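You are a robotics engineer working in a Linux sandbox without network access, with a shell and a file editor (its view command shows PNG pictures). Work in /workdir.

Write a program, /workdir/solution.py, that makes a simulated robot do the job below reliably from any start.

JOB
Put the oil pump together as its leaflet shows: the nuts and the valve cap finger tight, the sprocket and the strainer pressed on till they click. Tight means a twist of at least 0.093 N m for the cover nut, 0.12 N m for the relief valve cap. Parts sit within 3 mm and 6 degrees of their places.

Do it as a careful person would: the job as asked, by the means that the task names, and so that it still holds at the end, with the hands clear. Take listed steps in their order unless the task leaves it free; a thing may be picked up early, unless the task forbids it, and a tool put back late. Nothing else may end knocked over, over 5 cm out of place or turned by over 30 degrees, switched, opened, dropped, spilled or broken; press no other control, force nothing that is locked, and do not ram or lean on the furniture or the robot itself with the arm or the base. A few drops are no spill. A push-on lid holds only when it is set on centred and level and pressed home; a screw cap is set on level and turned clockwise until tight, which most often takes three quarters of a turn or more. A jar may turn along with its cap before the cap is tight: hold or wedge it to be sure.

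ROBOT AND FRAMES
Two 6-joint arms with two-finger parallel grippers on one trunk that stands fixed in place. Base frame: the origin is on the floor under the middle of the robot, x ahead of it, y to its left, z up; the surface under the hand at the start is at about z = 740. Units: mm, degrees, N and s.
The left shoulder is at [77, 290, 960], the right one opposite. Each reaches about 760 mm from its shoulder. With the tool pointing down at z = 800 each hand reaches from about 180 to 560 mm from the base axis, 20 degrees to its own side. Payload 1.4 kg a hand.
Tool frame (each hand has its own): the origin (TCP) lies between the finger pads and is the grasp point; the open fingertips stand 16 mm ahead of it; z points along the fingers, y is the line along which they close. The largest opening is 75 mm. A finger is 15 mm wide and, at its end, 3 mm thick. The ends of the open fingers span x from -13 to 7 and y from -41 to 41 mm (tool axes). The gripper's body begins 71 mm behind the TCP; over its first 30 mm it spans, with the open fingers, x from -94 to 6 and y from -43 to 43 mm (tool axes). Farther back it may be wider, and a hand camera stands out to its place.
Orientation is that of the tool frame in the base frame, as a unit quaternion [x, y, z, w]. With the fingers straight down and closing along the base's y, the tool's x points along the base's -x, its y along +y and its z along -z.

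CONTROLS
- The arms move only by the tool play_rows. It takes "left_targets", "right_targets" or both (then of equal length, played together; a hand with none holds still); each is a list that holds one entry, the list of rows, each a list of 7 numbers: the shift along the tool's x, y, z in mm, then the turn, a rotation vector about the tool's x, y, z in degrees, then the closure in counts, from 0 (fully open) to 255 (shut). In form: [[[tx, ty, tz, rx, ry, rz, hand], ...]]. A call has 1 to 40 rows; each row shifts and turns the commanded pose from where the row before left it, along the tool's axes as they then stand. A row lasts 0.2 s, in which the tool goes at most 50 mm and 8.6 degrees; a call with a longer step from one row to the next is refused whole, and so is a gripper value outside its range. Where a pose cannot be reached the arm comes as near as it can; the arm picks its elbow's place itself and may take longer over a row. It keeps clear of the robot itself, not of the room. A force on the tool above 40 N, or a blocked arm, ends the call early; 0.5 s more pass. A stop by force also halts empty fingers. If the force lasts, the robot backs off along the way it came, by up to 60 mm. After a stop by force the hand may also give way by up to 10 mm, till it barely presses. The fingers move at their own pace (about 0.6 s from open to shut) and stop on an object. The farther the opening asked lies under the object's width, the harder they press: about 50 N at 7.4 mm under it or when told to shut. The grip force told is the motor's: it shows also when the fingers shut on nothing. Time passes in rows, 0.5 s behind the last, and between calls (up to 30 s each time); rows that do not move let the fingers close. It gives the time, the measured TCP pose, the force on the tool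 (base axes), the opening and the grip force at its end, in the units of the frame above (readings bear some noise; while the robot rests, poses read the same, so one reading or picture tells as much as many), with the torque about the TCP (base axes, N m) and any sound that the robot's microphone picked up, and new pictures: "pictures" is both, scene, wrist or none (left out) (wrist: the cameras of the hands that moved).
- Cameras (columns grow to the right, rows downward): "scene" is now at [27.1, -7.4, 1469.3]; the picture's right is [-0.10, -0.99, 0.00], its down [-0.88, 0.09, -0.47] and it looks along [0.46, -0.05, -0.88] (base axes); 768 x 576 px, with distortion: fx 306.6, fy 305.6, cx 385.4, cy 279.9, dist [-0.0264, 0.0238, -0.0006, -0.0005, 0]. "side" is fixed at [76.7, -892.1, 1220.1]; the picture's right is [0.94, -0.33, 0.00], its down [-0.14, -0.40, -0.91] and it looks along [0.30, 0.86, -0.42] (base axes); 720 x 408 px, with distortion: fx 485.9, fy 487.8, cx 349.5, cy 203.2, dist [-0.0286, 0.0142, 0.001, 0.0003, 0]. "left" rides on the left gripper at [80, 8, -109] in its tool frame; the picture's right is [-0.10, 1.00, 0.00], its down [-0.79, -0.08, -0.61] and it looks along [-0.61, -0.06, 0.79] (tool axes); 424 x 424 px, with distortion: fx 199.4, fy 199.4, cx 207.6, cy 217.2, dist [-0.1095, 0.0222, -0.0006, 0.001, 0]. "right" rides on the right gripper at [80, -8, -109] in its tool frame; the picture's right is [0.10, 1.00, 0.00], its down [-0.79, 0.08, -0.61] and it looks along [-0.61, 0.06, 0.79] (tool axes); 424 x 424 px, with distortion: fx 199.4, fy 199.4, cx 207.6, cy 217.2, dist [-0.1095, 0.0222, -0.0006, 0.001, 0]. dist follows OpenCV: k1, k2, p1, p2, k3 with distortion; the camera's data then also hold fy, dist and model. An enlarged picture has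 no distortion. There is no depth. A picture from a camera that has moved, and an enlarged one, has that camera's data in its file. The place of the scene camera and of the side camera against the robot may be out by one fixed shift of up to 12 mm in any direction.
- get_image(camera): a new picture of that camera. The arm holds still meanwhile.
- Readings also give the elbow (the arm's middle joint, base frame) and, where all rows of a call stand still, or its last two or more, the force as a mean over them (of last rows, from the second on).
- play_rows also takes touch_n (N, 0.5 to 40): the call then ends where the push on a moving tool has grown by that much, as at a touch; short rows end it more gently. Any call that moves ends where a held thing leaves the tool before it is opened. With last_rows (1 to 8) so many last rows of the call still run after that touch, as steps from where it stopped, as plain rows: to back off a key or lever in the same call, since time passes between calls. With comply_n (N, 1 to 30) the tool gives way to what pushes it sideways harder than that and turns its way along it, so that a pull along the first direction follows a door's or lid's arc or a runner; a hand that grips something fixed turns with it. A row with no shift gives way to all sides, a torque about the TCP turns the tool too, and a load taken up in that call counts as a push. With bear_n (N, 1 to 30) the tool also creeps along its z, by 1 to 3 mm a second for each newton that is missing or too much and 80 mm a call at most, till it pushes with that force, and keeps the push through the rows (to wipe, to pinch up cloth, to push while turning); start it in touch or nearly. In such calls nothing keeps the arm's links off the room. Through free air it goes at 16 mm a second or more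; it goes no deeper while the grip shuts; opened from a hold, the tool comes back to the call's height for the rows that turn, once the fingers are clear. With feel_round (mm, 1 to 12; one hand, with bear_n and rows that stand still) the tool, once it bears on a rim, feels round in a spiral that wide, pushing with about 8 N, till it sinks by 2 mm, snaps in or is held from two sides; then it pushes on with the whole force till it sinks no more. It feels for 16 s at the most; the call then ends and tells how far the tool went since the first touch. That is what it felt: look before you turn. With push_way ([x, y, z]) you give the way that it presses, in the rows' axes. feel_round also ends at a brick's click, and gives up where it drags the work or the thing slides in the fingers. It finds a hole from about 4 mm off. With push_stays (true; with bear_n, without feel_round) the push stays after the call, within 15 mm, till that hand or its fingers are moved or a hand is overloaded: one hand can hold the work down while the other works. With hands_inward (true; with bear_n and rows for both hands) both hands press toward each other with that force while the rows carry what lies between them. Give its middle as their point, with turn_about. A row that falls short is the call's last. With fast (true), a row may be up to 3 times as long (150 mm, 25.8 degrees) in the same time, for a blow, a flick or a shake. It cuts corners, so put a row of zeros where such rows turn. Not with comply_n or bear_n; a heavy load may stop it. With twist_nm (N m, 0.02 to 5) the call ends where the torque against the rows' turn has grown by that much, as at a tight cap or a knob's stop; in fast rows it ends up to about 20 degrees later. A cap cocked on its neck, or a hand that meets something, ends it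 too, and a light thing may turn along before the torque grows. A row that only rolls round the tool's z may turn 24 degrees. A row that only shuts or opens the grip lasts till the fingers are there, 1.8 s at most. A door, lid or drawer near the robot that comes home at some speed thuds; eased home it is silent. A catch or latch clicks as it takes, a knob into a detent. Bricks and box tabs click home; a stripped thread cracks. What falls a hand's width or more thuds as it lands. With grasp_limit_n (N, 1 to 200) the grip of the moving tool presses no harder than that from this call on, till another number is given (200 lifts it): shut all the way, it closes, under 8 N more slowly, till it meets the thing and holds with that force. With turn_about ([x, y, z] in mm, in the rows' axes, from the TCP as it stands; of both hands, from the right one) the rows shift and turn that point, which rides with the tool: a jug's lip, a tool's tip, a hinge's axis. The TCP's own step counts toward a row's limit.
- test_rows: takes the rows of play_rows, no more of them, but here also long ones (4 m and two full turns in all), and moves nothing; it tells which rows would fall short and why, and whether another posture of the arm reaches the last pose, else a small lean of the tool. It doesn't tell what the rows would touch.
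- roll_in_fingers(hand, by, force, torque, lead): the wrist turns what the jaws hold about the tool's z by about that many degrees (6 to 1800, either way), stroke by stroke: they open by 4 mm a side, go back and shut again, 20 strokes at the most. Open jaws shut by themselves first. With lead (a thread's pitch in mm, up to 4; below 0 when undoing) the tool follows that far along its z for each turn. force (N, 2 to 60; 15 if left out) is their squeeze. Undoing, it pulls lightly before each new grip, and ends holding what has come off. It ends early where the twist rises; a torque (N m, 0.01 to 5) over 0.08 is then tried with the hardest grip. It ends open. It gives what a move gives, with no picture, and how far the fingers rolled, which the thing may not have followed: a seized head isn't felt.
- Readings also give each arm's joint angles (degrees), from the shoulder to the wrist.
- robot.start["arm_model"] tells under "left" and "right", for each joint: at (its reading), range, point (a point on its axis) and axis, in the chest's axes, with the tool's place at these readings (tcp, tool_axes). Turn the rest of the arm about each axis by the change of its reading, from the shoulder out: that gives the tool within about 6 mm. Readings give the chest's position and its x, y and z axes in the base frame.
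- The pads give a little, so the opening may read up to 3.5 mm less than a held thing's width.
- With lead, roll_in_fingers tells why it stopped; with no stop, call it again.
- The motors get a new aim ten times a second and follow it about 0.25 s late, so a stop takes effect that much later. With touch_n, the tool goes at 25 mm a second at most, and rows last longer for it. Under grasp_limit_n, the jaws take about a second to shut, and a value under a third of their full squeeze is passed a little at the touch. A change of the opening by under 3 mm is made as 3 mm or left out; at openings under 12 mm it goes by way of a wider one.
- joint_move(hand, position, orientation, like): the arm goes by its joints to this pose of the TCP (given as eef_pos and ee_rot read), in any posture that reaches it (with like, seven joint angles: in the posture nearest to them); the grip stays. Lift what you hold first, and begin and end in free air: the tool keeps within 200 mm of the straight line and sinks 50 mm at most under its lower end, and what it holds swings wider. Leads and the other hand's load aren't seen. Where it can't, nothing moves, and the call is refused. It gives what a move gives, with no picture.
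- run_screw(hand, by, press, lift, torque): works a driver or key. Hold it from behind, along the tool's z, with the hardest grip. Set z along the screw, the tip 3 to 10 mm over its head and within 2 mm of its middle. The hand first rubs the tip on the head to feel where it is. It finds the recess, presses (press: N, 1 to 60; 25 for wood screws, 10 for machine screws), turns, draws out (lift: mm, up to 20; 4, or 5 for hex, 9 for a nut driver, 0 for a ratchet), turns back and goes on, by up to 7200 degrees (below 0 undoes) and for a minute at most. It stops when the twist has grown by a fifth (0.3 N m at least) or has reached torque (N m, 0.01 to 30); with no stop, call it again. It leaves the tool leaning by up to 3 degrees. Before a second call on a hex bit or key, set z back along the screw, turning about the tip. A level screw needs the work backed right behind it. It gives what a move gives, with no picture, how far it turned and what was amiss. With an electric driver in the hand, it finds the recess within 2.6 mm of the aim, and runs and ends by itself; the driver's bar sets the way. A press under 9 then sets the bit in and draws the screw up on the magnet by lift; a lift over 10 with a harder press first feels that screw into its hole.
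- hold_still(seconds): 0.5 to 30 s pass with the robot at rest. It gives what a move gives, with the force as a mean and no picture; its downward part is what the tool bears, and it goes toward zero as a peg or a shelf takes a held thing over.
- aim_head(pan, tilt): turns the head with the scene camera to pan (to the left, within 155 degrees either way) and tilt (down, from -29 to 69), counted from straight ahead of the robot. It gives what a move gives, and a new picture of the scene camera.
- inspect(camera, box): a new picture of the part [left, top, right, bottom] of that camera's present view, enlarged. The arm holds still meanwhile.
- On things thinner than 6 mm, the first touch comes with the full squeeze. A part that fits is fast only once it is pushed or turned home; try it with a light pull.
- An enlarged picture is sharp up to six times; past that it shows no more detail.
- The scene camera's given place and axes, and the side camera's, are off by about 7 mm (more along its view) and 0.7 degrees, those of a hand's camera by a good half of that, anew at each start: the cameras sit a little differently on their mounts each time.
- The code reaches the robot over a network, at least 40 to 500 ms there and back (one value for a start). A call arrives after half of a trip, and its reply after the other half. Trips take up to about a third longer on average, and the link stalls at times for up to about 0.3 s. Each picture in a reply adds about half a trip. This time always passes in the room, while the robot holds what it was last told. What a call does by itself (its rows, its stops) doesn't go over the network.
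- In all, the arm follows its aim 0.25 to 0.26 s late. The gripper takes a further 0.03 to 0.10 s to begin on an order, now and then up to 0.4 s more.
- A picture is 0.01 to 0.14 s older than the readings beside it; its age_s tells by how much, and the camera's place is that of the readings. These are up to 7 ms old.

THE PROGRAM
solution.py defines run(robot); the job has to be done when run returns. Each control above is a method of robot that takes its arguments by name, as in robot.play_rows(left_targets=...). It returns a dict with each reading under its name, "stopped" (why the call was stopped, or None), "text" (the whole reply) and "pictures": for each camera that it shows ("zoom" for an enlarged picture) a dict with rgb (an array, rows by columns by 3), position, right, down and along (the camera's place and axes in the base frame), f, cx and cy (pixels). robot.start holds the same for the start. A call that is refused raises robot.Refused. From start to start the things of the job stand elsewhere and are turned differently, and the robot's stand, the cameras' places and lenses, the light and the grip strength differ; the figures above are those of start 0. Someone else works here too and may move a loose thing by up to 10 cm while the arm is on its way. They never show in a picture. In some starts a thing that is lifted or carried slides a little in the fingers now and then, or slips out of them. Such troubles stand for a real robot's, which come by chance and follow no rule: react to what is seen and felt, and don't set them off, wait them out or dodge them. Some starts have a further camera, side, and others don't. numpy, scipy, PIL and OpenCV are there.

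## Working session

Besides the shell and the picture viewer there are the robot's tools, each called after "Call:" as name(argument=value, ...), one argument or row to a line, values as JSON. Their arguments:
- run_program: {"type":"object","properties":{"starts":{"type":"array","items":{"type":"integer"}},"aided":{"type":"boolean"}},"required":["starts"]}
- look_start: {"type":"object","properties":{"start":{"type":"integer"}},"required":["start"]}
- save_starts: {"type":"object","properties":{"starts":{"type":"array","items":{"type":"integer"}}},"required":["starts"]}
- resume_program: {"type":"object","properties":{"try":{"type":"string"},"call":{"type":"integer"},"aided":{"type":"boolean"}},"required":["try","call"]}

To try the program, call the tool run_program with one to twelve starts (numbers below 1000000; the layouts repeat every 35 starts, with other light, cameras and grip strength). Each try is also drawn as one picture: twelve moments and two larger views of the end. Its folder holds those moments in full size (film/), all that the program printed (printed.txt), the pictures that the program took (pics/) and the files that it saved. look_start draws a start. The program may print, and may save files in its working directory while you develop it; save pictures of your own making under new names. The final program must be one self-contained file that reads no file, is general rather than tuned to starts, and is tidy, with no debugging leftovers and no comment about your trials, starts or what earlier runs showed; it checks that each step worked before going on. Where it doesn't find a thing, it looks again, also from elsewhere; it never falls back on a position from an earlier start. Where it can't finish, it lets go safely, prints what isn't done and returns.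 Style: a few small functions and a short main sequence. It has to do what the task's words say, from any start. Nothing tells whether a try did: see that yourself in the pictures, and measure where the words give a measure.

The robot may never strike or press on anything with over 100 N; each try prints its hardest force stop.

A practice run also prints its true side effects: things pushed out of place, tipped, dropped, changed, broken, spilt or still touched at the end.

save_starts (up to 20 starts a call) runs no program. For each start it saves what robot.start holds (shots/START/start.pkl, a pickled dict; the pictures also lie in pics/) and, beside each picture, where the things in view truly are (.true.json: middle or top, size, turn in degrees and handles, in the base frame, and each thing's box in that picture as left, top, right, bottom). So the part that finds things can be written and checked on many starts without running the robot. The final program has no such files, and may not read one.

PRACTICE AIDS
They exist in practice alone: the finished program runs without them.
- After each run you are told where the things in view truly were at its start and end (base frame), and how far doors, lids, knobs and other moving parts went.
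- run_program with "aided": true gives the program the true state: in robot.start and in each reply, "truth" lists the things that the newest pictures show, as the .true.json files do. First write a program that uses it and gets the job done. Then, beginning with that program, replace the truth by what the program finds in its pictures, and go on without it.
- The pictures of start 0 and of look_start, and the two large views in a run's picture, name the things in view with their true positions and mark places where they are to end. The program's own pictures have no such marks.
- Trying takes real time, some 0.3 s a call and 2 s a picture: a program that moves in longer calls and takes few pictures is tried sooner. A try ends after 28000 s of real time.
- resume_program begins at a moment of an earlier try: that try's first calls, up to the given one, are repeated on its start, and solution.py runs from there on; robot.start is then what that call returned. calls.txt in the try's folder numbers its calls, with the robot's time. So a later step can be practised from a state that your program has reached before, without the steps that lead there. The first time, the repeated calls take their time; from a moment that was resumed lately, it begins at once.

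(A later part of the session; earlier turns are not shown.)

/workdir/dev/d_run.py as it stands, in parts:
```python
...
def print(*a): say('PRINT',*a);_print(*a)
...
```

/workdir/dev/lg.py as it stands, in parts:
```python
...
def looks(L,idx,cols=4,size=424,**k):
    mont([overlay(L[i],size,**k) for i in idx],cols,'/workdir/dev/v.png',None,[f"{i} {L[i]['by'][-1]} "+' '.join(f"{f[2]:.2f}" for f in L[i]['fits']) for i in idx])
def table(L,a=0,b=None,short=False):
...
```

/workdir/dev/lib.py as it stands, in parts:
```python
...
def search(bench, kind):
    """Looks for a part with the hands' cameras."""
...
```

Call:
run_program(
  starts=[700,701,702,703,704,705,706,707,708,709,710,711],
)

```text
start 700: the program ran to its end; ended at 1613 s after 906 calls; force stops 0; side effects: none; picture: runs/038_start700/film.png
truly, at the start (base frame, mm): oil pump body middle [487.0, -41.0, 776.0], turned -34.0 degrees; drive gear middle [630.0, 237.0, 782.0], turned 123.0 degrees; idler gear middle [416.0, 391.0, 753.0], turned -116.0 degrees; pump cover middle [265.0, 141.0, 755.0], turned 175.0 degrees; relief plunger middle [500.0, -483.0, 751.0], turned -18.0 degrees; relief spring middle [326.0, -28.0, 754.0], turned 151.0 degrees; cover nut middle [305.0, -247.0, 746.0], turned 133.0 degrees; cover nut middle [379.0, -333.0, 746.0], turned 5.0 degrees; cover nut middle [420.0, -456.0, 746.0], turned 2.0 degrees; drive sprocket middle [359.0, 264.0, 750.0], turned -179.0 degrees; relief valve cap middle [314.0, -443.0, 749.0], turned 179.0 degrees; pickup strainer middle [577.0, -209.0, 757.0], turned 86.0 degrees; gear board middle [487.0, 260.0, 749.0], turned -90.0 degrees; valve board middle [477.0, -320.0, 752.0], turned -90.0 degrees
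truly, at the end (base frame, mm): oil pump body middle [487.0, -41.0, 776.0], turned -34.0 degrees; drive gear middle [474.0, -32.0, 798.0], turned 91.0 degrees; idler gear middle [500.0, -50.0, 779.0], turned 133.0 degrees; pump cover middle [487.0, -42.0, 807.0], turned -34.0 degrees; relief plunger middle [565.0, -93.0, 767.0], turned 34.0 degrees; relief spring middle [565.0, -93.0, 792.0], turned -177.0 degrees; cover nut middle [526.0, -67.0, 806.0], turned -103.0 degrees; cover nut middle [465.0, 9.0, 806.0], turned 29.0 degrees; cover nut middle [432.0, -40.0, 806.0], turned 85.0 degrees; drive sprocket middle [474.0, -32.0, 833.0], turned 119.0 degrees; relief valve cap middle [565.0, -93.0, 816.0], turned -54.0 degrees; pickup strainer middle [411.0, 10.0, 806.0], turned 169.0 degrees; valve board middle [477.0, -320.0, 752.0], turned -90.0 degrees; gear board middle [487.0, 260.0, 749.0], turned -90.0 degrees
Attempt 1 at the nut: the pump body is not seen.
The oil pump is assembled.

start 701: the program ran to its end; ended at 1831 s after 816 calls; force stops 0; side effects: none; picture: runs/038_start701/film.png
truly, at the start (base frame, mm): oil pump body middle [484.0, -22.0, 776.0], turned -88.0 degrees; drive gear middle [682.0, 306.0, 782.0], turned -144.0 degrees; idler gear middle [299.0, 303.0, 753.0], turned -85.0 degrees; pump cover middle [291.0, 98.0, 755.0], turned -107.0 degrees; relief plunger middle [351.0, -145.0, 751.0], turned 111.0 degrees; relief spring middle [319.0, -96.0, 754.0], turned 35.0 degrees; cover nut middle [357.0, -33.0, 746.0], turned 51.0 degrees; cover nut middle [605.0, -490.0, 746.0], turned 54.0 degrees; cover nut middle [309.0, -45.0, 746.0], turned -83.0 degrees; drive sprocket middle [535.0, 230.0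, 759.0], turned 137.0 degrees; relief valve cap middle [535.0, -360.0, 749.0], turned -29.0 degrees; pickup strainer middle [267.0, -391.0, 757.0], turned -98.0 degrees; gear board middle [439.0, 308.0, 749.0], turned -71.0 degrees; valve board middle [477.0, -320.0, 752.0], turned -90.0 degrees
truly, at the end (base frame, mm): oil pump body middle [485.0, -22.0, 776.0], turned -88.0 degrees; drive gear middle [484.0, -6.0, 798.0], turned 173.0 degrees; idler gear middle [485.0, -38.0, 779.0], turned -57.0 degrees; pump cover middle [484.0, -22.0, 807.0], turned -88.0 degrees; relief plunger middle [487.0, -116.0, 767.0], turned 132.0 degrees; relief spring middle [487.0, -116.0, 792.0], turned 174.0 degrees; cover nut middle [486.0, -69.0, 806.0], turned 82.0 degrees; cover nut middle [453.0, 23.0, 806.0], turned 151.0 degrees; cover nut middle [513.0, 25.0, 806.0], turned -36.0 degrees; drive sprocket middle [484.0, -6.0, 833.0], turned 85.0 degrees; relief valve cap middle [487.0, -116.0, 816.0], turned 61.0 degrees; pickup strainer middle [482.0, 70.0, 806.0], turned -118.0 degrees; gear board middle [439.0, 308.0, 749.0], turned -71.0 degrees; valve board middle [477.0, -320.0, 752.0], turned -90.0 degrees
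truly, parts that move: brake pad box right front ear turns from 90 (shut) to 0 (open) degrees: -0 at the start, -0 to -0 on the way, -0 at the end; brake pad box inner wall turns from 90 (shut) to 0 (open) degrees: 0 at the start, 0 to 0 on the way, 0 at the end
Attempt 1 at the idler gear: the left arm did not arrive: stopped in row 5 (left hand): the held thing left the tool; the commanded pose is now the measured one.
The oil pump is assembled.

start 702: the program ran to its end; ended at 1913 s after 1220 calls; force stops 0; side effects: none; picture: runs/038_start702/film.png
truly, at the start (base frame, mm): oil pump body middle [552.0, 43.0, 776.0], turned -84.0 degrees; drive gear middle [433.0, 513.0, 755.0], turned -168.0 degrees; idler gear middle [416.0, 343.0, 753.0], turned 30.0 degrees; pump cover middle [381.0, 238.0, 755.0], turned 86.0 degrees; relief plunger middle [400.0, -403.0, 751.0], turned 104.0 degrees; relief spring middle [566.0, -139.0, 754.0], turned -59.0 degrees; cover nut middle [379.0, 107.0, 746.0], turned -179.0 degrees; cover nut middle [667.0, -262.0, 746.0], turned -47.0 degrees; cover nut middle [456.0, -279.0, 746.0], turned 92.0 degrees; drive sprocket middle [403.0, 33.0, 750.0], turned -112.0 degrees; relief valve cap middle [359.0, -285.0, 749.0], turned -81.0 degrees; pickup strainer middle [365.0, -140.0, 757.0], turned 89.0 degrees; gear board middle [493.0, 307.0, 749.0], turned -86.0 degrees; valve board middle [527.0, -270.0, 752.0], turned -90.0 degrees
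truly, at the end (base frame, mm): oil pump body middle [552.0, 43.0, 776.0], turned -85.0 degrees; drive gear middle [551.0, 59.0, 798.0], turned 108.0 degrees; idler gear middle [554.0, 27.0, 779.0], turned 16.0 degrees; pump cover middle [552.0, 43.0, 807.0], turned -85.0 degrees; relief plunger middle [561.0, -51.0, 767.0], turned 82.0 degrees; relief spring middle [561.0, -50.0, 792.0], turned -59.0 degrees; cover nut middle [557.0, -4.0, 806.0], turned 134.0 degrees; cover nut middle [578.0, 92.0, 806.0], turned -32.0 degrees; cover nut middle [518.0, 86.0, 806.0], turned 143.0 degrees; drive sprocket middle [551.0, 59.0, 833.0], turned -143.0 degrees; relief valve cap middle [561.0, -51.0, 816.0], turned -52.0 degrees; pickup strainer middle [544.0, 135.0, 806.0], turned -157.0 degrees; brake pad box right front ear middle [-73.0, -567.0, 741.0], turned to -0.0 degrees (shut 90.0, open 0.0); gear board middle [493.0, 307.0, 749.0], turned -86.0 degrees; brake pad box inner wall middle [-26.0, -680.0, 741.0], turned to 0.0 degrees (shut 90.0, open 0.0)
truly, parts that move: brake pad box right front ear turns from 90 (shut) to 0 (open) degrees: -0 at the start, -0 to -0 on the way, -0 at the end; brake pad box inner wall turns from 90 (shut) to 0 (open) degrees: 0 at the start, 0 to 0 on the way, 0 at the end; brake pad box wall top turns from 90 (shut) to 0 (open) degrees: -0 at the start, -0 to -0 on the way, -0 at the end; brake pad box front wall turns from 90 (shut) to 0 (open) degrees: -0 at the start, -0 to -0 on the way, -0 at the end; brake pad box right side turns from 90 (shut) to 0 (open) degrees: 0 at the start, 0 to 0 on the way, 0 at the end
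Attempt 1 at the idler gear: the left arm did not arrive: stopped in row 4 (left hand): the held thing left the tool; the commanded pose is now the measured one.
The oil pump is assembled.

start 703: the program ran to its end; ended at 1792 s after 955 calls; force stops 1, the hardest at 40 N; side effects: none; picture: runs/038_start703/film.png
truly, at the start (base frame, mm): oil pump body middle [289.0, 322.0, 776.0], turned -78.0 degrees; drive gear middle [301.0, -21.0, 782.0], turned -26.0 degrees; idler gear middle [417.0, 57.0, 753.0], turned -99.0 degrees; pump cover middle [254.0, 98.0, 755.0], turned -72.0 degrees; relief plunger middle [319.0, -389.0, 751.0], turned 2.0 degrees; relief spring middle [333.0, -357.0, 754.0], turned -179.0 degrees; cover nut middle [458.0, 61.0, 746.0], turned -131.0 degrees; cover nut middle [314.0, -462.0, 746.0], turned 24.0 degrees; cover nut middle [215.0, -193.0, 746.0], turned 167.0 degrees; drive sprocket middle [528.0, 348.0, 750.0], turned -57.0 degrees; relief valve cap middle [257.0, -107.0, 749.0], turned 175.0 degrees; pickup strainer middle [302.0, -269.0, 757.0], turned 162.0 degrees; valve board middle [427.0, -270.0, 752.0], turned -90.0 degrees; gear board middle [437.0, 310.0, 749.0], turned -90.0 degrees
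truly, at the end (base frame, mm): oil pump body middle [288.0, 323.0, 776.0], turned -78.0 degrees; drive gear middle [285.0, 338.0, 798.0], turned -125.0 degrees; idler gear middle [292.0, 307.0, 779.0], turned -52.0 degrees; pump cover middle [289.0, 323.0, 807.0], turned -78.0 degrees; relief plunger middle [309.0, 230.0, 767.0], turned 159.0 degrees; relief spring middle [309.0, 232.0, 792.0], turned -23.0 degrees; cover nut middle [298.0, 277.0, 806.0], turned 9.0 degrees; cover nut middle [249.0, 361.0, 806.0], turned 92.0 degrees; cover nut middle [308.0, 374.0, 806.0], turned -109.0 degrees; drive sprocket middle [285.0, 338.0, 833.0], turned 114.0 degrees; relief valve cap middle [309.0, 231.0, 816.0], turned -116.0 degrees; pickup strainer middle [269.0, 412.0, 806.0], turned 26.0 degrees; valve board middle [427.0, -270.0, 752.0], turned -90.0 degrees; gear board middle [437.0, 310.0, 749.0], turned -90.0 degrees
truly, parts that move: brake pad box right front ear turns from 90 (shut) to 0 (open) degrees: -0 at the start, -0 to -0 on the way, -0 at the end; brake pad box inner wall turns from 90 (shut) to 0 (open) degrees: 0 at the start, 0 to 0 on the way, 0 at the end; brake pad box wall top turns from 90 (shut) to 0 (open) degrees: -0 at the start, -0 to -0 on the way, -0 at the end
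Attempt 1 at the cover: the left arm did not arrive: stopped in row 4 (left hand): the held thing left the tool; the commanded pose is now the measured one.
Attempt 1 at the nut: the nut does not go into its place.
The oil pump is assembled.

start 704: the program ran to its end; ended at 1729 s after 1029 calls; force stops 0; side effects: none; picture: runs/038_start704/film.png
truly, at the start (base frame, mm): oil pump body middle [525.0, -72.0, 776.0], turned 3.0 degrees; drive gear middle [380.0, 396.0, 782.0], turned 127.0 degrees; idler gear middle [530.0, 111.0, 753.0], turned 87.0 degrees; pump cover middle [381.0, 166.0, 755.0], turned 10.0 degrees; relief plunger middle [401.0, 82.0, 751.0], turned -10.0 degrees; relief spring middle [416.0, -216.0, 754.0], turned 135.0 degrees; cover nut middle [291.0, 18.0, 746.0], turned -96.0 degrees; cover nut middle [465.0, -305.0, 746.0], turned 138.0 degrees; cover nut middle [277.0, -57.0, 746.0], turned 62.0 degrees; drive sprocket middle [627.0, 159.0, 750.0], turned -56.0 degrees; relief valve cap middle [425.0, -346.0, 749.0], turned 95.0 degrees; pickup strainer middle [356.0, -219.0, 757.0], turned -37.0 degrees; gear board middle [537.0, 310.0, 749.0], turned -90.0 degrees; valve board middle [527.0, -270.0, 752.0], turned -90.0 degrees
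truly, at the end (base frame, mm): oil pump body middle [525.0, -72.0, 776.0], turned 3.0 degrees; drive gear middle [509.0, -73.0, 798.0], turned 8.0 degrees; idler gear middle [541.0, -71.0, 779.0], turned 65.0 degrees; pump cover middle [525.0, -72.0, 807.0], turned 3.0 degrees; relief plunger middle [618.0, -67.0, 767.0], turned -31.0 degrees; relief spring middle [618.0, -68.0, 792.0], turned -152.0 degrees; cover nut middle [480.0, -104.0, 806.0], turned -107.0 degrees; cover nut middle [572.0, -70.0, 806.0], turned 130.0 degrees; cover nut middle [477.0, -44.0, 806.0], turned 28.0 degrees; drive sprocket middle [509.0, -73.0, 833.0], turned -67.0 degrees; relief valve cap middle [619.0, -67.0, 816.0], turned 124.0 degrees; pickup strainer middle [433.0, -76.0, 806.0], turned -133.0 degrees; brake pad box right front ear middle [-74.0, -567.0, 741.0], turned to -0.0 degrees (shut 90.0, open 0.0); brake pad box inner wall middle [-26.0, -680.0, 741.0], turned to 0.0 degrees (shut 90.0, open 0.0)
truly, parts that move: brake pad box right front ear turns from 90 (shut) to 0 (open) degrees: -0 at the start, -0 to -0 on the way, -0 at the end; brake pad box inner wall turns from 90 (shut) to 0 (open) degrees: 0 at the start, 0 to 0 on the way, 0 at the end; brake pad box wall top turns from 90 (shut) to 0 (open) degrees: -0 at the start, -0 to -0 on the way, -0 at the end; brake pad box front wall turns from 90 (shut) to 0 (open) degrees: -0 at the start, -0 to -0 on the way, -0 at the end; brake pad box right side turns from 90 (shut) to 0 (open) degrees: 0 at the start, 0 to 0 on the way, 0 at the end
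Attempt 1 at the sprocket: the left arm did not arrive: stopped in row 7 (left hand): the held thing left the tool; the commanded pose is now the measured one.
The oil pump is assembled.

start 705: the program ran to its end; ended at 1777 s after 866 calls; force stops 0; side effects: none; picture: runs/038_start705/film.png
truly, at the start (base frame, mm): oil pump body middle [453.0, 38.0, 776.0], turned -11.0 degrees; drive gear middle [375.0, 432.0, 782.0], turned -75.0 degrees; idler gear middle [521.0, 393.0, 753.0], turned 174.0 degrees; pump cover middle [315.0, 307.0, 755.0], turned -101.0 degrees; relief plunger middle [296.0, -132.0, 751.0], turned -136.0 degrees; relief spring middle [408.0, -101.0, 754.0], turned -168.0 degrees; cover nut middle [246.0, -212.0, 746.0], turned -11.0 degrees; cover nut middle [398.0, -168.0, 746.0], turned 100.0 degrees; cover nut middle [405.0, -217.0, 746.0], turned 14.0 degrees; drive sprocket middle [441.0, 201.0, 750.0], turned 81.0 degrees; relief valve cap middle [557.0, -237.0, 749.0], turned -45.0 degrees; pickup strainer middle [326.0, -204.0, 757.0], turned 149.0 degrees; gear board middle [495.0, 266.0, 749.0], turned -70.0 degrees; valve board middle [477.0, -270.0, 752.0], turned -90.0 degrees
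truly, at the end (base frame, mm): oil pump body middle [453.0, 38.0, 776.0], turned -11.0 degrees; drive gear middle [437.0, 41.0, 798.0], turned -107.0 degrees; idler gear middle [469.0, 35.0, 779.0], turned 151.0 degrees; pump cover middle [453.0, 37.0, 807.0], turned -11.0 degrees; relief plunger middle [545.0, 19.0, 767.0], turned -108.0 degrees; relief spring middle [545.0, 20.0, 792.0], turned -145.0 degrees; cover nut middle [414.0, 76.0, 806.0], turned 80.0 degrees; cover nut middle [499.0, 29.0, 806.0], turned 139.0 degrees; cover nut middle [402.0, 17.0, 806.0], turned 29.0 degrees; drive sprocket middle [437.0, 41.0, 833.0], turned -136.0 degrees; relief valve cap middle [545.0, 20.0, 816.0], turned 9.0 degrees; pickup strainer middle [363.0, 56.0, 806.0], turned -65.0 degrees; valve board middle [477.0, -270.0, 752.0], turned -90.0 degrees; brake pad box right front ear middle [-124.0, -567.0, 741.0], turned to -0.0 degrees (shut 90.0, open 0.0)
truly, parts that move: brake pad box right front ear turns from 90 (shut) to 0 (open) degrees: -0 at the start, -0 to -0 on the way, -0 at the end; brake pad box inner wall turns from 90 (shut) to 0 (open) degrees: 0 at the start, 0 to 0 on the way, 0 at the end; brake pad box wall top turns from 90 (shut) to 0 (open) degrees: -0 at the start, -0 to -0 on the way, -0 at the end; brake pad box front wall turns from 90 (shut) to 0 (open) degrees: -0 at the start, -0 to -0 on the way, -0 at the end
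Attempt 1 at the nut: the nut is not where it was.
The oil pump is assembled.

start 706: the program ran to its end; ended at 1554 s after 784 calls; force stops 0; side effects: none; picture: runs/038_start706/film.png
truly, at the start (base frame, mm): oil pump body middle [459.0, 90.0, 776.0], turned -90.0 degrees; drive gear middle [379.0, 377.0, 782.0], turned 106.0 degrees; idler gear middle [451.0, 509.0, 753.0], turned 157.0 degrees; pump cover middle [236.0, 50.0, 755.0], turned 70.0 degrees; relief plunger middle [364.0, -362.0, 751.0], turned 167.0 degrees; relief spring middle [253.0, -337.0, 754.0], turned -56.0 degrees; cover nut middle [388.0, -74.0, 746.0], turned 13.0 degrees; cover nut middle [529.0, -135.0, 746.0], turned -111.0 degrees; cover nut middle [502.0, -70.0, 746.0], turned 77.0 degrees; drive sprocket middle [459.0, 375.0, 768.0], turned -87.0 degrees; relief valve cap middle [364.0, -280.0, 749.0], turned 65.0 degrees; pickup strainer middle [243.0, -125.0, 757.0], turned -40.0 degrees; gear board middle [493.0, 352.0, 749.0], turned -100.0 degrees; valve board middle [427.0, -220.0, 752.0], turned -90.0 degrees; oil pump leaflet middle [713.0, 109.0, 873.0], turned -86.0 degrees
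truly, at the end (base frame, mm): oil pump body middle [459.0, 90.0, 776.0], turned -90.0 degrees; drive gear middle [459.0, 106.0, 798.0], turned 60.0 degrees; idler gear middle [459.0, 74.0, 779.0], turned 100.0 degrees; pump cover middle [459.0, 91.0, 807.0], turned -90.0 degrees; relief plunger middle [459.0, -4.0, 767.0], turned 27.0 degrees; relief spring middle [458.0, -3.0, 792.0], turned -79.0 degrees; cover nut middle [490.0, 136.0, 806.0], turned -29.0 degrees; cover nut middle [430.0, 136.0, 806.0], turned -81.0 degrees; cover nut middle [459.0, 43.0, 806.0], turned 91.0 degrees; drive sprocket middle [459.0, 106.0, 833.0], turned -131.0 degrees; relief valve cap middle [459.0, -4.0, 816.0], turned 80.0 degrees; pickup strainer middle [460.0, 182.0, 806.0], turned 64.0 degrees; valve board middle [427.0, -220.0, 752.0], turned -90.0 degrees; gear board middle [493.0, 352.0, 749.0], turned -100.0 degrees
truly, parts that move: brake pad box right front ear turns from 90 (shut) to 0 (open) degrees: -0 at the start, -0 to -0 on the way, -0 at the end; brake pad box inner wall turns from 90 (shut) to 0 (open) degrees: 0 at the start, 0 to 0 on the way, 0 at the end; brake pad box wall top turns from 90 (shut) to 0 (open) degrees: -0 at the start, -0 to -0 on the way, -0 at the end; brake pad box front wall turns from 90 (shut) to 0 (open) degrees: -0 at the start, -0 to -0 on the way, -0 at the end
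Attempt 1 at the spring: the spring is not where it was.
The oil pump is assembled.

start 707: the program ran to its end; ended at 1845 s after 999 calls; force stops 0; side effects: none; picture: runs/038_start707/film.png
truly, at the start (base frame, mm): oil pump body middle [513.0, -39.0, 776.0], turned 16.0 degrees; drive gear middle [707.0, 286.0, 782.0], turned 169.0 degrees; idler gear middle [541.0, 365.0, 753.0], turned -164.0 degrees; pump cover middle [417.0, 217.0, 755.0], turned 103.0 degrees; relief plunger middle [434.0, -436.0, 751.0], turned -93.0 degrees; relief spring middle [309.0, -424.0, 754.0], turned 131.0 degrees; cover nut middle [438.0, -379.0, 746.0], turned -41.0 degrees; cover nut middle [336.0, -388.0, 746.0], turned 111.0 degrees; cover nut middle [505.0, -497.0, 746.0], turned 59.0 degrees; drive sprocket middle [320.0, -3.0, 750.0], turned 125.0 degrees; relief valve cap middle [465.0, -203.0, 749.0], turned 96.0 degrees; pickup strainer middle [628.0, -323.0, 757.0], turned -40.0 degrees; valve board middle [521.0, -326.0, 752.0], turned -86.0 degrees; gear board middle [537.0, 210.0, 749.0], turned -90.0 degrees
truly, at the end (base frame, mm): oil pump body middle [513.0, -39.0, 776.0], turned 16.0 degrees; drive gear middle [498.0, -44.0, 798.0], turned 132.0 degrees; idler gear middle [528.0, -35.0, 779.0], turned -167.0 degrees; pump cover middle [513.0, -40.0, 807.0], turned 16.0 degrees; relief plunger middle [604.0, -13.0, 767.0], turned -100.0 degrees; relief spring middle [605.0, -14.0, 792.0], turned 112.0 degrees; cover nut middle [558.0, -26.0, 806.0], turned -43.0 degrees; cover nut middle [461.0, -23.0, 806.0], turned 149.0 degrees; cover nut middle [477.0, -81.0, 806.0], turned 136.0 degrees; drive sprocket middle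 [498.0, -44.0, 833.0], turned -73.0 degrees; relief valve cap middle [604.0, -13.0, 816.0], turned -174.0 degrees; pickup strainer middle [425.0, -65.0, 806.0], turned 115.0 degrees; valve board middle [521.0, -326.0, 752.0], turned -86.0 degrees
truly, parts that move: brake pad box right front ear turns from 90 (shut) to 0 (open) degrees: -0 at the start, -0 to -0 on the way, -0 at the end
Attempt 1 at the nut: the right arm did not arrive: it was held up.
The oil pump is assembled.

start 708: the program ran to its end; ended at 5546 s after 1154 calls; force stops 1, the hardest at 40 N; side effects: none; picture: runs/038_start708/film.png
truly, at the start (base frame, mm): oil pump body middle [402.0, 15.0, 776.0], turned -159.0 degrees; drive gear middle [255.0, 308.0, 782.0], turned -55.0 degrees; idler gear middle [335.0, 221.0, 753.0], turned 18.0 degrees; pump cover middle [215.0, 196.0, 755.0], turned 176.0 degrees; relief plunger middle [315.0, -332.0, 748.0], turned -92.0 degrees; relief spring middle [289.0, -199.0, 754.0], turned -145.0 degrees; cover nut middle [227.0, -92.0, 746.0], turned -60.0 degrees; cover nut middle [566.0, -65.0, 746.0], turned 155.0 degrees; cover nut middle [349.0, -192.0, 746.0], turned -25.0 degrees; drive sprocket middle [396.0, 404.0, 750.0], turned 29.0 degrees; relief valve cap middle [222.0, -372.0, 749.0], turned -174.0 degrees; pickup strainer middle [424.0, -166.0, 757.0], turned 63.0 degrees; valve board middle [383.0, -359.0, 752.0], turned -81.0 degrees; gear board middle [424.0, 256.0, 749.0], turned -88.0 degrees
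truly, at the end (base frame, mm): oil pump body middle [402.0, 15.0, 776.0], turned -159.0 degrees; drive gear middle [426.0, 23.0, 801.0], turned -55.0 degrees; idler gear middle [335.0, 221.0, 753.0], turned 18.0 degrees; pump cover middle [215.0, 196.0, 755.0], turned 176.0 degrees; relief plunger middle [315.0, -332.0, 748.0], turned -92.0 degrees; relief spring middle [289.0, -199.0, 754.0], turned -145.0 degrees; cover nut middle [227.0, -92.0, 746.0], turned -60.0 degrees; cover nut middle [566.0, -65.0, 746.0], turned 155.0 degrees; cover nut middle [349.0, -192.0, 746.0], turned -25.0 degrees; drive sprocket middle [396.0, 404.0, 750.0], turned 29.0 degrees; relief valve cap middle [222.0, -372.0, 749.0], turned -174.0 degrees; pickup strainer middle [424.0, -166.0, 757.0], turned 63.0 degrees; valve board middle [383.0, -359.0, 752.0], turned -81.0 degrees; gear board middle [424.0, 256.0, 749.0], turned -88.0 degrees
truly, parts that move: brake pad box right front ear turns from 90 (shut) to 0 (open) degrees: -0 at the start, -0 to -0 on the way, -0 at the end; brake pad box inner wall turns from 90 (shut) to 0 (open) degrees: 0 at the start, 0 to 0 on the way, 0 at the end; brake pad box wall top turns from 90 (shut) to 0 (open) degrees: -0 at the start, -0 to -0 on the way, -0 at the end; brake pad box front wall turns from 90 (shut) to 0 (open) degrees: -0 at the start, -0 to -0 on the way, -0 at the end
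Attempt 1 at the drive gear: the drive gear is not seen in the hand.
Attempt 2 at the drive gear: the left arm did not arrive: stopped in row 27 (left hand): the force on the tool passed its limit at 40 N (the readings are from after the stop); the commanded pose is now the measured one.
Attempt 3 at the drive gear: the drive gear is not seen in its place.
Attempt 4 at the drive gear: the drive gear is not found.
Attempt 5 at the drive gear: the drive gear is not found.
Attempt 6 at the drive gear: the drive gear is not found.
Attempt 7 at the drive gear: the drive gear is not found.
Attempt 8 at the drive gear: the drive gear is not found.
Not done: drive gear, idler gear, cover, nut, nut, nut, plunger, spring, valve cap, sprocket, strainer.

start 709: the program ran to its end; ended at 1585 s after 802 calls; force stops 0; side effects: none; picture: runs/038_start709/film.png
truly, at the start (base frame, mm): oil pump body middle [384.0, -52.0, 776.0], turned 174.0 degrees; drive gear middle [371.0, 319.0, 790.0], turned -81.0 degrees; idler gear middle [507.0, 299.0, 753.0], turned 106.0 degrees; pump cover middle [235.0, 158.0, 755.0], turned 93.0 degrees; relief plunger middle [417.0, -164.0, 751.0], turned 86.0 degrees; relief spring middle [230.0, -293.0, 754.0], turned -15.0 degrees; cover nut middle [432.0, -453.0, 746.0], turned -92.0 degrees; cover nut middle [351.0, -279.0, 746.0], turned 50.0 degrees; cover nut middle [309.0, -470.0, 746.0], turned 64.0 degrees; drive sprocket middle [531.0, 75.0, 750.0], turned 12.0 degrees; relief valve cap middle [557.0, -273.0, 753.0], turned -100.0 degrees; pickup strainer middle [237.0, -467.0, 757.0], turned -132.0 degrees; gear board middle [382.0, 249.0, 749.0], turned -81.0 degrees; valve board middle [498.0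, -306.0, 752.0], turned -97.0 degrees; oil pump leaflet middle [711.0, -178.0, 873.0], turned -94.0 degrees
truly, at the end (base frame, mm): oil pump body middle [384.0, -52.0, 776.0], turned 174.0 degrees; drive gear middle [400.0, -54.0, 798.0], turned -158.0 degrees; idler gear middle [368.0, -51.0, 779.0], turned 32.0 degrees; pump cover middle [384.0, -53.0, 807.0], turned 174.0 degrees; relief plunger middle [290.0, -42.0, 767.0], turned 108.0 degrees; relief spring middle [290.0, -42.0, 792.0], turned -109.0 degrees; cover nut middle [426.0, -87.0, 806.0], turned -35.0 degrees; cover nut middle [337.0, -47.0, 806.0], turned 136.0 degrees; cover nut middle [433.0, -27.0, 806.0], turned -155.0 degrees; drive sprocket middle [400.0, -54.0, 833.0], turned -16.0 degrees; relief valve cap middle [290.0, -42.0, 816.0], turned -47.0 degrees; pickup strainer middle [475.0, -62.0, 806.0], turned 127.0 degrees; gear board middle [382.0, 249.0, 749.0], turned -81.0 degrees; valve board middle [498.0, -306.0, 752.0], turned -97.0 degrees
The oil pump is assembled.

start 710: the program ran to its end; ended at 1801 s after 1076 calls; force stops 0; side effects: none; picture: runs/038_start710/film.png
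truly, at the start (base frame, mm): oil pump body middle [536.0, -79.0, 776.0], turned 0.0 degrees; drive gear middle [673.0, 479.0, 782.0], turned 14.0 degrees; idler gear middle [547.0, 118.0, 753.0], turned -132.0 degrees; pump cover middle [431.0, 132.0, 755.0], turned 85.0 degrees; relief plunger middle [686.0, -192.0, 751.0], turned -112.0 degrees; relief spring middle [426.0, -171.0, 754.0], turned -130.0 degrees; cover nut middle [366.0, -55.0, 746.0], turned -155.0 degrees; cover nut middle [608.0, -428.0, 746.0], turned 96.0 degrees; cover nut middle [415.0, -235.0, 746.0], turned -117.0 degrees; drive sprocket middle [418.0, 385.0, 750.0], turned -22.0 degrees; relief valve cap middle [508.0, -236.0, 749.0], turned 57.0 degrees; pickup strainer middle [449.0, -310.0, 757.0], turned -49.0 degrees; valve board middle [577.0, -270.0, 752.0], turned -90.0 degrees; brake pad box right front ear middle [-24.0, -567.0, 741.0], turned to -0.0 degrees (shut 90.0, open 0.0); gear board middle [587.0, 310.0, 749.0], turned -90.0 degrees; brake pad box inner wall middle [24.0, -680.0, 741.0], turned to 0.0 degrees (shut 90.0, open 0.0)
truly, at the end (base frame, mm): oil pump body middle [536.0, -79.0, 776.0], turned 0.0 degrees; drive gear middle [520.0, -79.0, 798.0], turned -36.0 degrees; idler gear middle [552.0, -79.0, 779.0], turned -167.0 degrees; pump cover middle [536.0, -80.0, 807.0], turned 0.0 degrees; relief plunger middle [629.0, -79.0, 767.0], turned -100.0 degrees; relief spring middle [630.0, -79.0, 792.0], turned -77.0 degrees; cover nut middle [583.0, -79.0, 806.0], turned -109.0 degrees; cover nut middle [490.0, -109.0, 806.0], turned 131.0 degrees; cover nut middle [490.0, -49.0, 806.0], turned -36.0 degrees; drive sprocket middle [520.0, -79.0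, 833.0], turned -133.0 degrees; relief valve cap middle [630.0, -79.0, 816.0], turned 122.0 degrees; pickup strainer middle [444.0, -79.0, 806.0], turned -101.0 degrees; brake pad box right front ear middle [-24.0, -567.0, 741.0], turned to -0.0 degrees (shut 90.0, open 0.0); brake pad box inner wall middle [24.0, -680.0, 741.0], turned to 0.0 degrees (shut 90.0, open 0.0); brake pad box wall top middle [-1.0, -680.0, 741.0], turned to -0.0 degrees (shut 90.0, open 0.0); brake pad box right side middle [-121.0, -567.0, 741.0], turned to 0.0 degrees (shut 90.0, open 0.0)
truly, parts that move: brake pad box right front ear turns from 90 (shut) to 0 (open) degrees: -0 at the start, -0 to -0 on the way, -0 at the end; brake pad box inner wall turns from 90 (shut) to 0 (open) degrees: 0 at the start, 0 to 0 on the way, 0 at the end; brake pad box wall top turns from 90 (shut) to 0 (open) degrees: -0 at the start, -0 to -0 on the way, -0 at the end; brake pad box right side turns from 90 (shut) to 0 (open) degrees: 0 at the start, 0 to 0 on the way, 0 at the end
Attempt 1 at the sprocket: the sprocket is not seen in the hand.
The oil pump is assembled.

start 711: the program ran to its end; ended at 1987 s after 1060 calls; force stops 0; side effects: none; picture: runs/038_start711/film.png
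truly, at the start (base frame, mm): oil pump body middle [543.0, 48.0, 776.0], turned 91.0 degrees; drive gear middle [741.0, 294.0, 782.0], turned -156.0 degrees; idler gear middle [477.0, 435.0, 759.0], turned 106.0 degrees; pump cover middle [382.0, 166.0, 755.0], turned 95.0 degrees; relief plunger middle [390.0, 59.0, 751.0], turned 16.0 degrees; relief spring middle [391.0, -369.0, 754.0], turned -140.0 degrees; cover nut middle [375.0, -79.0, 746.0], turned 50.0 degrees; cover nut middle [489.0, -343.0, 746.0], turned 64.0 degrees; cover nut middle [361.0, -289.0, 746.0], turned -126.0 degrees; drive sprocket middle [583.0, 487.0, 759.0], turned 11.0 degrees; relief valve cap middle [429.0, -60.0, 749.0], turned 81.0 degrees; pickup strainer middle [476.0, -442.0, 757.0], turned 77.0 degrees; gear board middle [559.0, 347.0, 749.0], turned -84.0 degrees; valve board middle [577.0, -270.0, 752.0], turned -90.0 degrees; brake pad box right front ear middle [-24.0, -567.0, 741.0], turned to -0.0 degrees (shut 90.0, open 0.0)
truly, at the end (base frame, mm): oil pump body middle [543.0, 48.0, 776.0], turned 91.0 degrees; drive gear middle [544.0, 32.0, 798.0], turned 162.0 degrees; idler gear middle [543.0, 64.0, 779.0], turned -140.0 degrees; pump cover middle [544.0, 47.0, 807.0], turned 91.0 degrees; relief plunger middle [541.0, 142.0, 767.0], turned 29.0 degrees; relief spring middle [542.0, 142.0, 792.0], turned -21.0 degrees; cover nut middle [542.0, 95.0, 806.0], turned 93.0 degrees; cover nut middle [574.0, 3.0, 806.0], turned 83.0 degrees; cover nut middle [514.0, 1.0, 806.0], turned -154.0 degrees; drive sprocket middle [544.0, 32.0, 833.0], turned -80.0 degrees; relief valve cap middle [541.0, 142.0, 816.0], turned 141.0 degrees; pickup strainer middle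 [545.0, -44.0, 806.0], turned 157.0 degrees; brake pad box right front ear middle [-24.0, -567.0, 741.0], turned to -0.0 degrees (shut 90.0, open 0.0); brake pad box inner wall middle [24.0, -680.0, 741.0], turned to 0.0 degrees (shut 90.0, open 0.0); brake pad box wall top middle [-1.0, -680.0, 741.0], turned to -0.0 degrees (shut 90.0, open 0.0); brake pad box right side middle [-121.0, -567.0, 741.0], turned to 0.0 degrees (shut 90.0, open 0.0)
truly, parts that move: brake pad box right front ear turns from 90 (shut) to 0 (open) degrees: -0 at the start, -0 to -0 on the way, -0 at the end; brake pad box inner wall turns from 90 (shut) to 0 (open) degrees: 0 at the start, 0 to 0 on the way, 0 at the end; brake pad box wall top turns from 90 (shut) to 0 (open) degrees: -0 at the start, -0 to -0 on the way, -0 at the end; brake pad box right side turns from 90 (shut) to 0 (open) degrees: 0 at the start, 0 to 0 on the way, 0 at the end
The oil pump is assembled.
```

View /workdir/runs/038_start708/film.png

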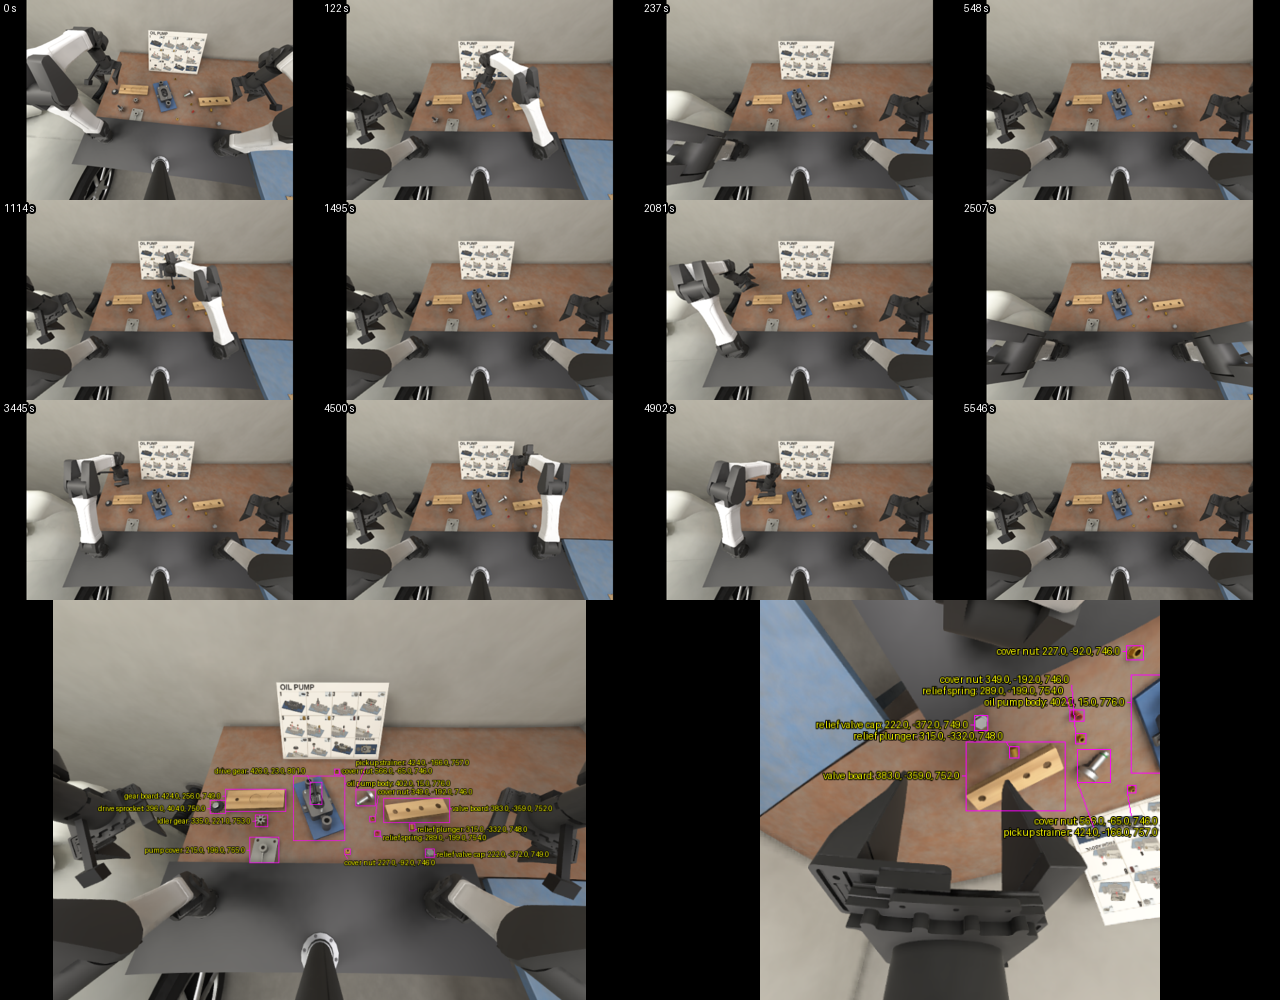

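```bash
cd /workdir; sed -n 55,175p runs/038_start708/calls.txt | awk '{printf "%s:%s:%s ", $1,$2,substr($4,1,4)} END{print ""}'; ls runs/038_start708/pics | grep png | sed -n 25,95p | tr '\n' ' '
```

```text
55:143.3:play 56:146.9:play 57:147.0:insp 58:149.7:play 59:152.3:play 60:152.4:insp 61:154.1:play 62:155.5:play 63:156.9:play 64:158.0:play 65:159.8:play 66:159.9:insp 67:164.4:play 68:164.5:insp 69:164.9:insp 70:166.4:play 71:168.0:play 72:168.1:insp 73:169.4:join 74:170.4:play 75:172.2:play 76:177.9:play 77:180.1:play 78:182.3:play 79:183.4:aim_ 80:183.6:insp 81:183.8:insp 82:184.0:insp 83:184.2:insp 84:184.4:insp 85:184.6:insp 86:184.8:insp 87:184.9:insp 88:185.1:insp 89:185.3:insp 90:189.9:play 91:192.7:play 92:224.1:play 93:224.9:join 94:225.9:play 95:227.5:play 96:228.7:hold 97:234.9:play 98:237.1:play 99:239.3:play 100:240.5:aim_ 101:240.7:insp 102:240.8:insp 103:241.0:insp 104:241.2:insp 105:241.4:insp 106:241.6:insp 107:241.8:insp 108:242.0:insp 109:242.2:insp 110:242.4:insp 111:246.9:play 112:249.8:play 113:280.5:play 114:281.7:play 115:281.8:insp 116:282.1:insp 117:284.8:play 118:284.9:insp 119:285.2:insp 120:286.4:join 121:287.2:play 122:289.0:play 123:294.5:play 124:296.7:play 125:298.9:play 126:300.0:aim_ 127:300.2:insp 128:300.4:insp 129:300.6:insp 130:300.8:insp 131:300.9:insp 132:301.1:insp 133:301.4:insp 134:301.6:insp 135:301.8:insp 136:302.0:insp 137:306.6:play 138:309.4:play 139:346.9:play 140:347.1:insp 141:371.3:play 142:371.4:insp 143:396.0:play 144:404.3:play 145:404.4:insp 146:419.9:play 147:425.1:play 148:425.2:insp 149:436.3:play 150:441.1:play 151:441.2:insp 152:456.1:play 153:456.2:insp 154:476.1:play 155:476.2:insp 156:487.2:play 157:487.3:insp 158:499.6:play 159:499.8:insp 160:520.3:play 161:524.8:play 162:524.9:insp 163:548.2:play 164:553.6:play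 165:553.8:insp 166:589.0:play 167:596.1:play 168:596.2:insp 169:600.5:play 170:600.6:insp 171:609.4:play 172:612.6:play 173:612.7:insp 174:632.7:play 175:635.7:play 
048_zoom.png 049_zoom.png 051_zoom.png 054_zoom.png 056_zoom.png 059_zoom.png 061_zoom.png 064_zoom.png 066_zoom.png 070_zoom.png 074_zoom.png 080_zoom.png 083_zoom.png 084_zoom.png 087_zoom.png 095_scene.png 096_zoom.png 097_zoom.png 098_zoom.png 099_zoom.png 1001_zoom.png 1003_zoom.png 1005_zoom.png 1007_zoom.png 1009_zoom.png 100_zoom.png 1012_zoom.png 1016_zoom.png 1018_zoom.png 101_zoom.png 1020_zoom.png 1022_zoom.png 102_zoom.png 1030_scene.png 1031_zoom.png 1032_zoom.png 1033_zoom.png 1034_zoom.png 1035_zoom.png 1036_zoom.png 1037_zoom.png 1038_zoom.png 1039_zoom.png 103_zoom.png 1040_zoom.png 1044_zoom.png 1047_zoom.png 104_zoom.png 1050_zoom.png 1052_zoom.png 1054_zoom.png 1056_zoom.png 1058_zoom.png 105_zoom.png 1061_zoom.png 1063_zoom.png 1066_zoom.png 1068_zoom.png 1070_zoom.png 1073_zoom.png 1076_zoom.png 1078_zoom.png 1080_zoom.png 1082_zoom.png 1085_zoom.png 1088_zoom.png 1091_zoom.png 1094_zoom.png 1096_zoom.png 1098_zoom.png 1101_zoom.png 
```

```bash
cd /workdir; python3 - <<'EOF'
import cv2,glob,re,numpy as np
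fs=sorted(glob.glob('runs/038_start708/pics/*_zoom.png'),key=lambda f:int(re.search(r'/(\d+)_',f)[1]))
n=lambda f:int(re.search(r'pics/(\d+)_',f)[1])
fs=sorted(fs,key=n)
sel=[f for f in fs if 64<=n(f)<=175]
print([n(f) for f in sel])
sel=[f for f in sel if cv2.imread(f).shape[0]==cv2.imread(f).shape[1]][:20]
ims=[]
for f in sel:
    im=cv2.resize(cv2.imread(f),(300,300),interpolation=cv2.INTER_AREA);cv2.putText(im,str(n(f)),(5,20),0,0.7,(0,255,255),2);ims.append(im)
while len(ims)%5: ims.append(np.zeros_like(ims[0]))
cv2.imwrite('dev/v.png',np.vstack([np.hstack(ims[i:i+5]) for i in range(0,len(ims),5)]))
EOF
```

```text
[64, 66, 70, 74, 80, 83, 84, 87, 96, 97, 98, 99, 100, 101, 102, 103, 104, 105, 119, 120, 121, 122, 123, 124, 125, 126, 127, 128, 134, 135, 137, 138, 147, 148, 149, 150, 151, 152, 153, 154, 155, 156, 161, 164, 168, 172, 175]
```

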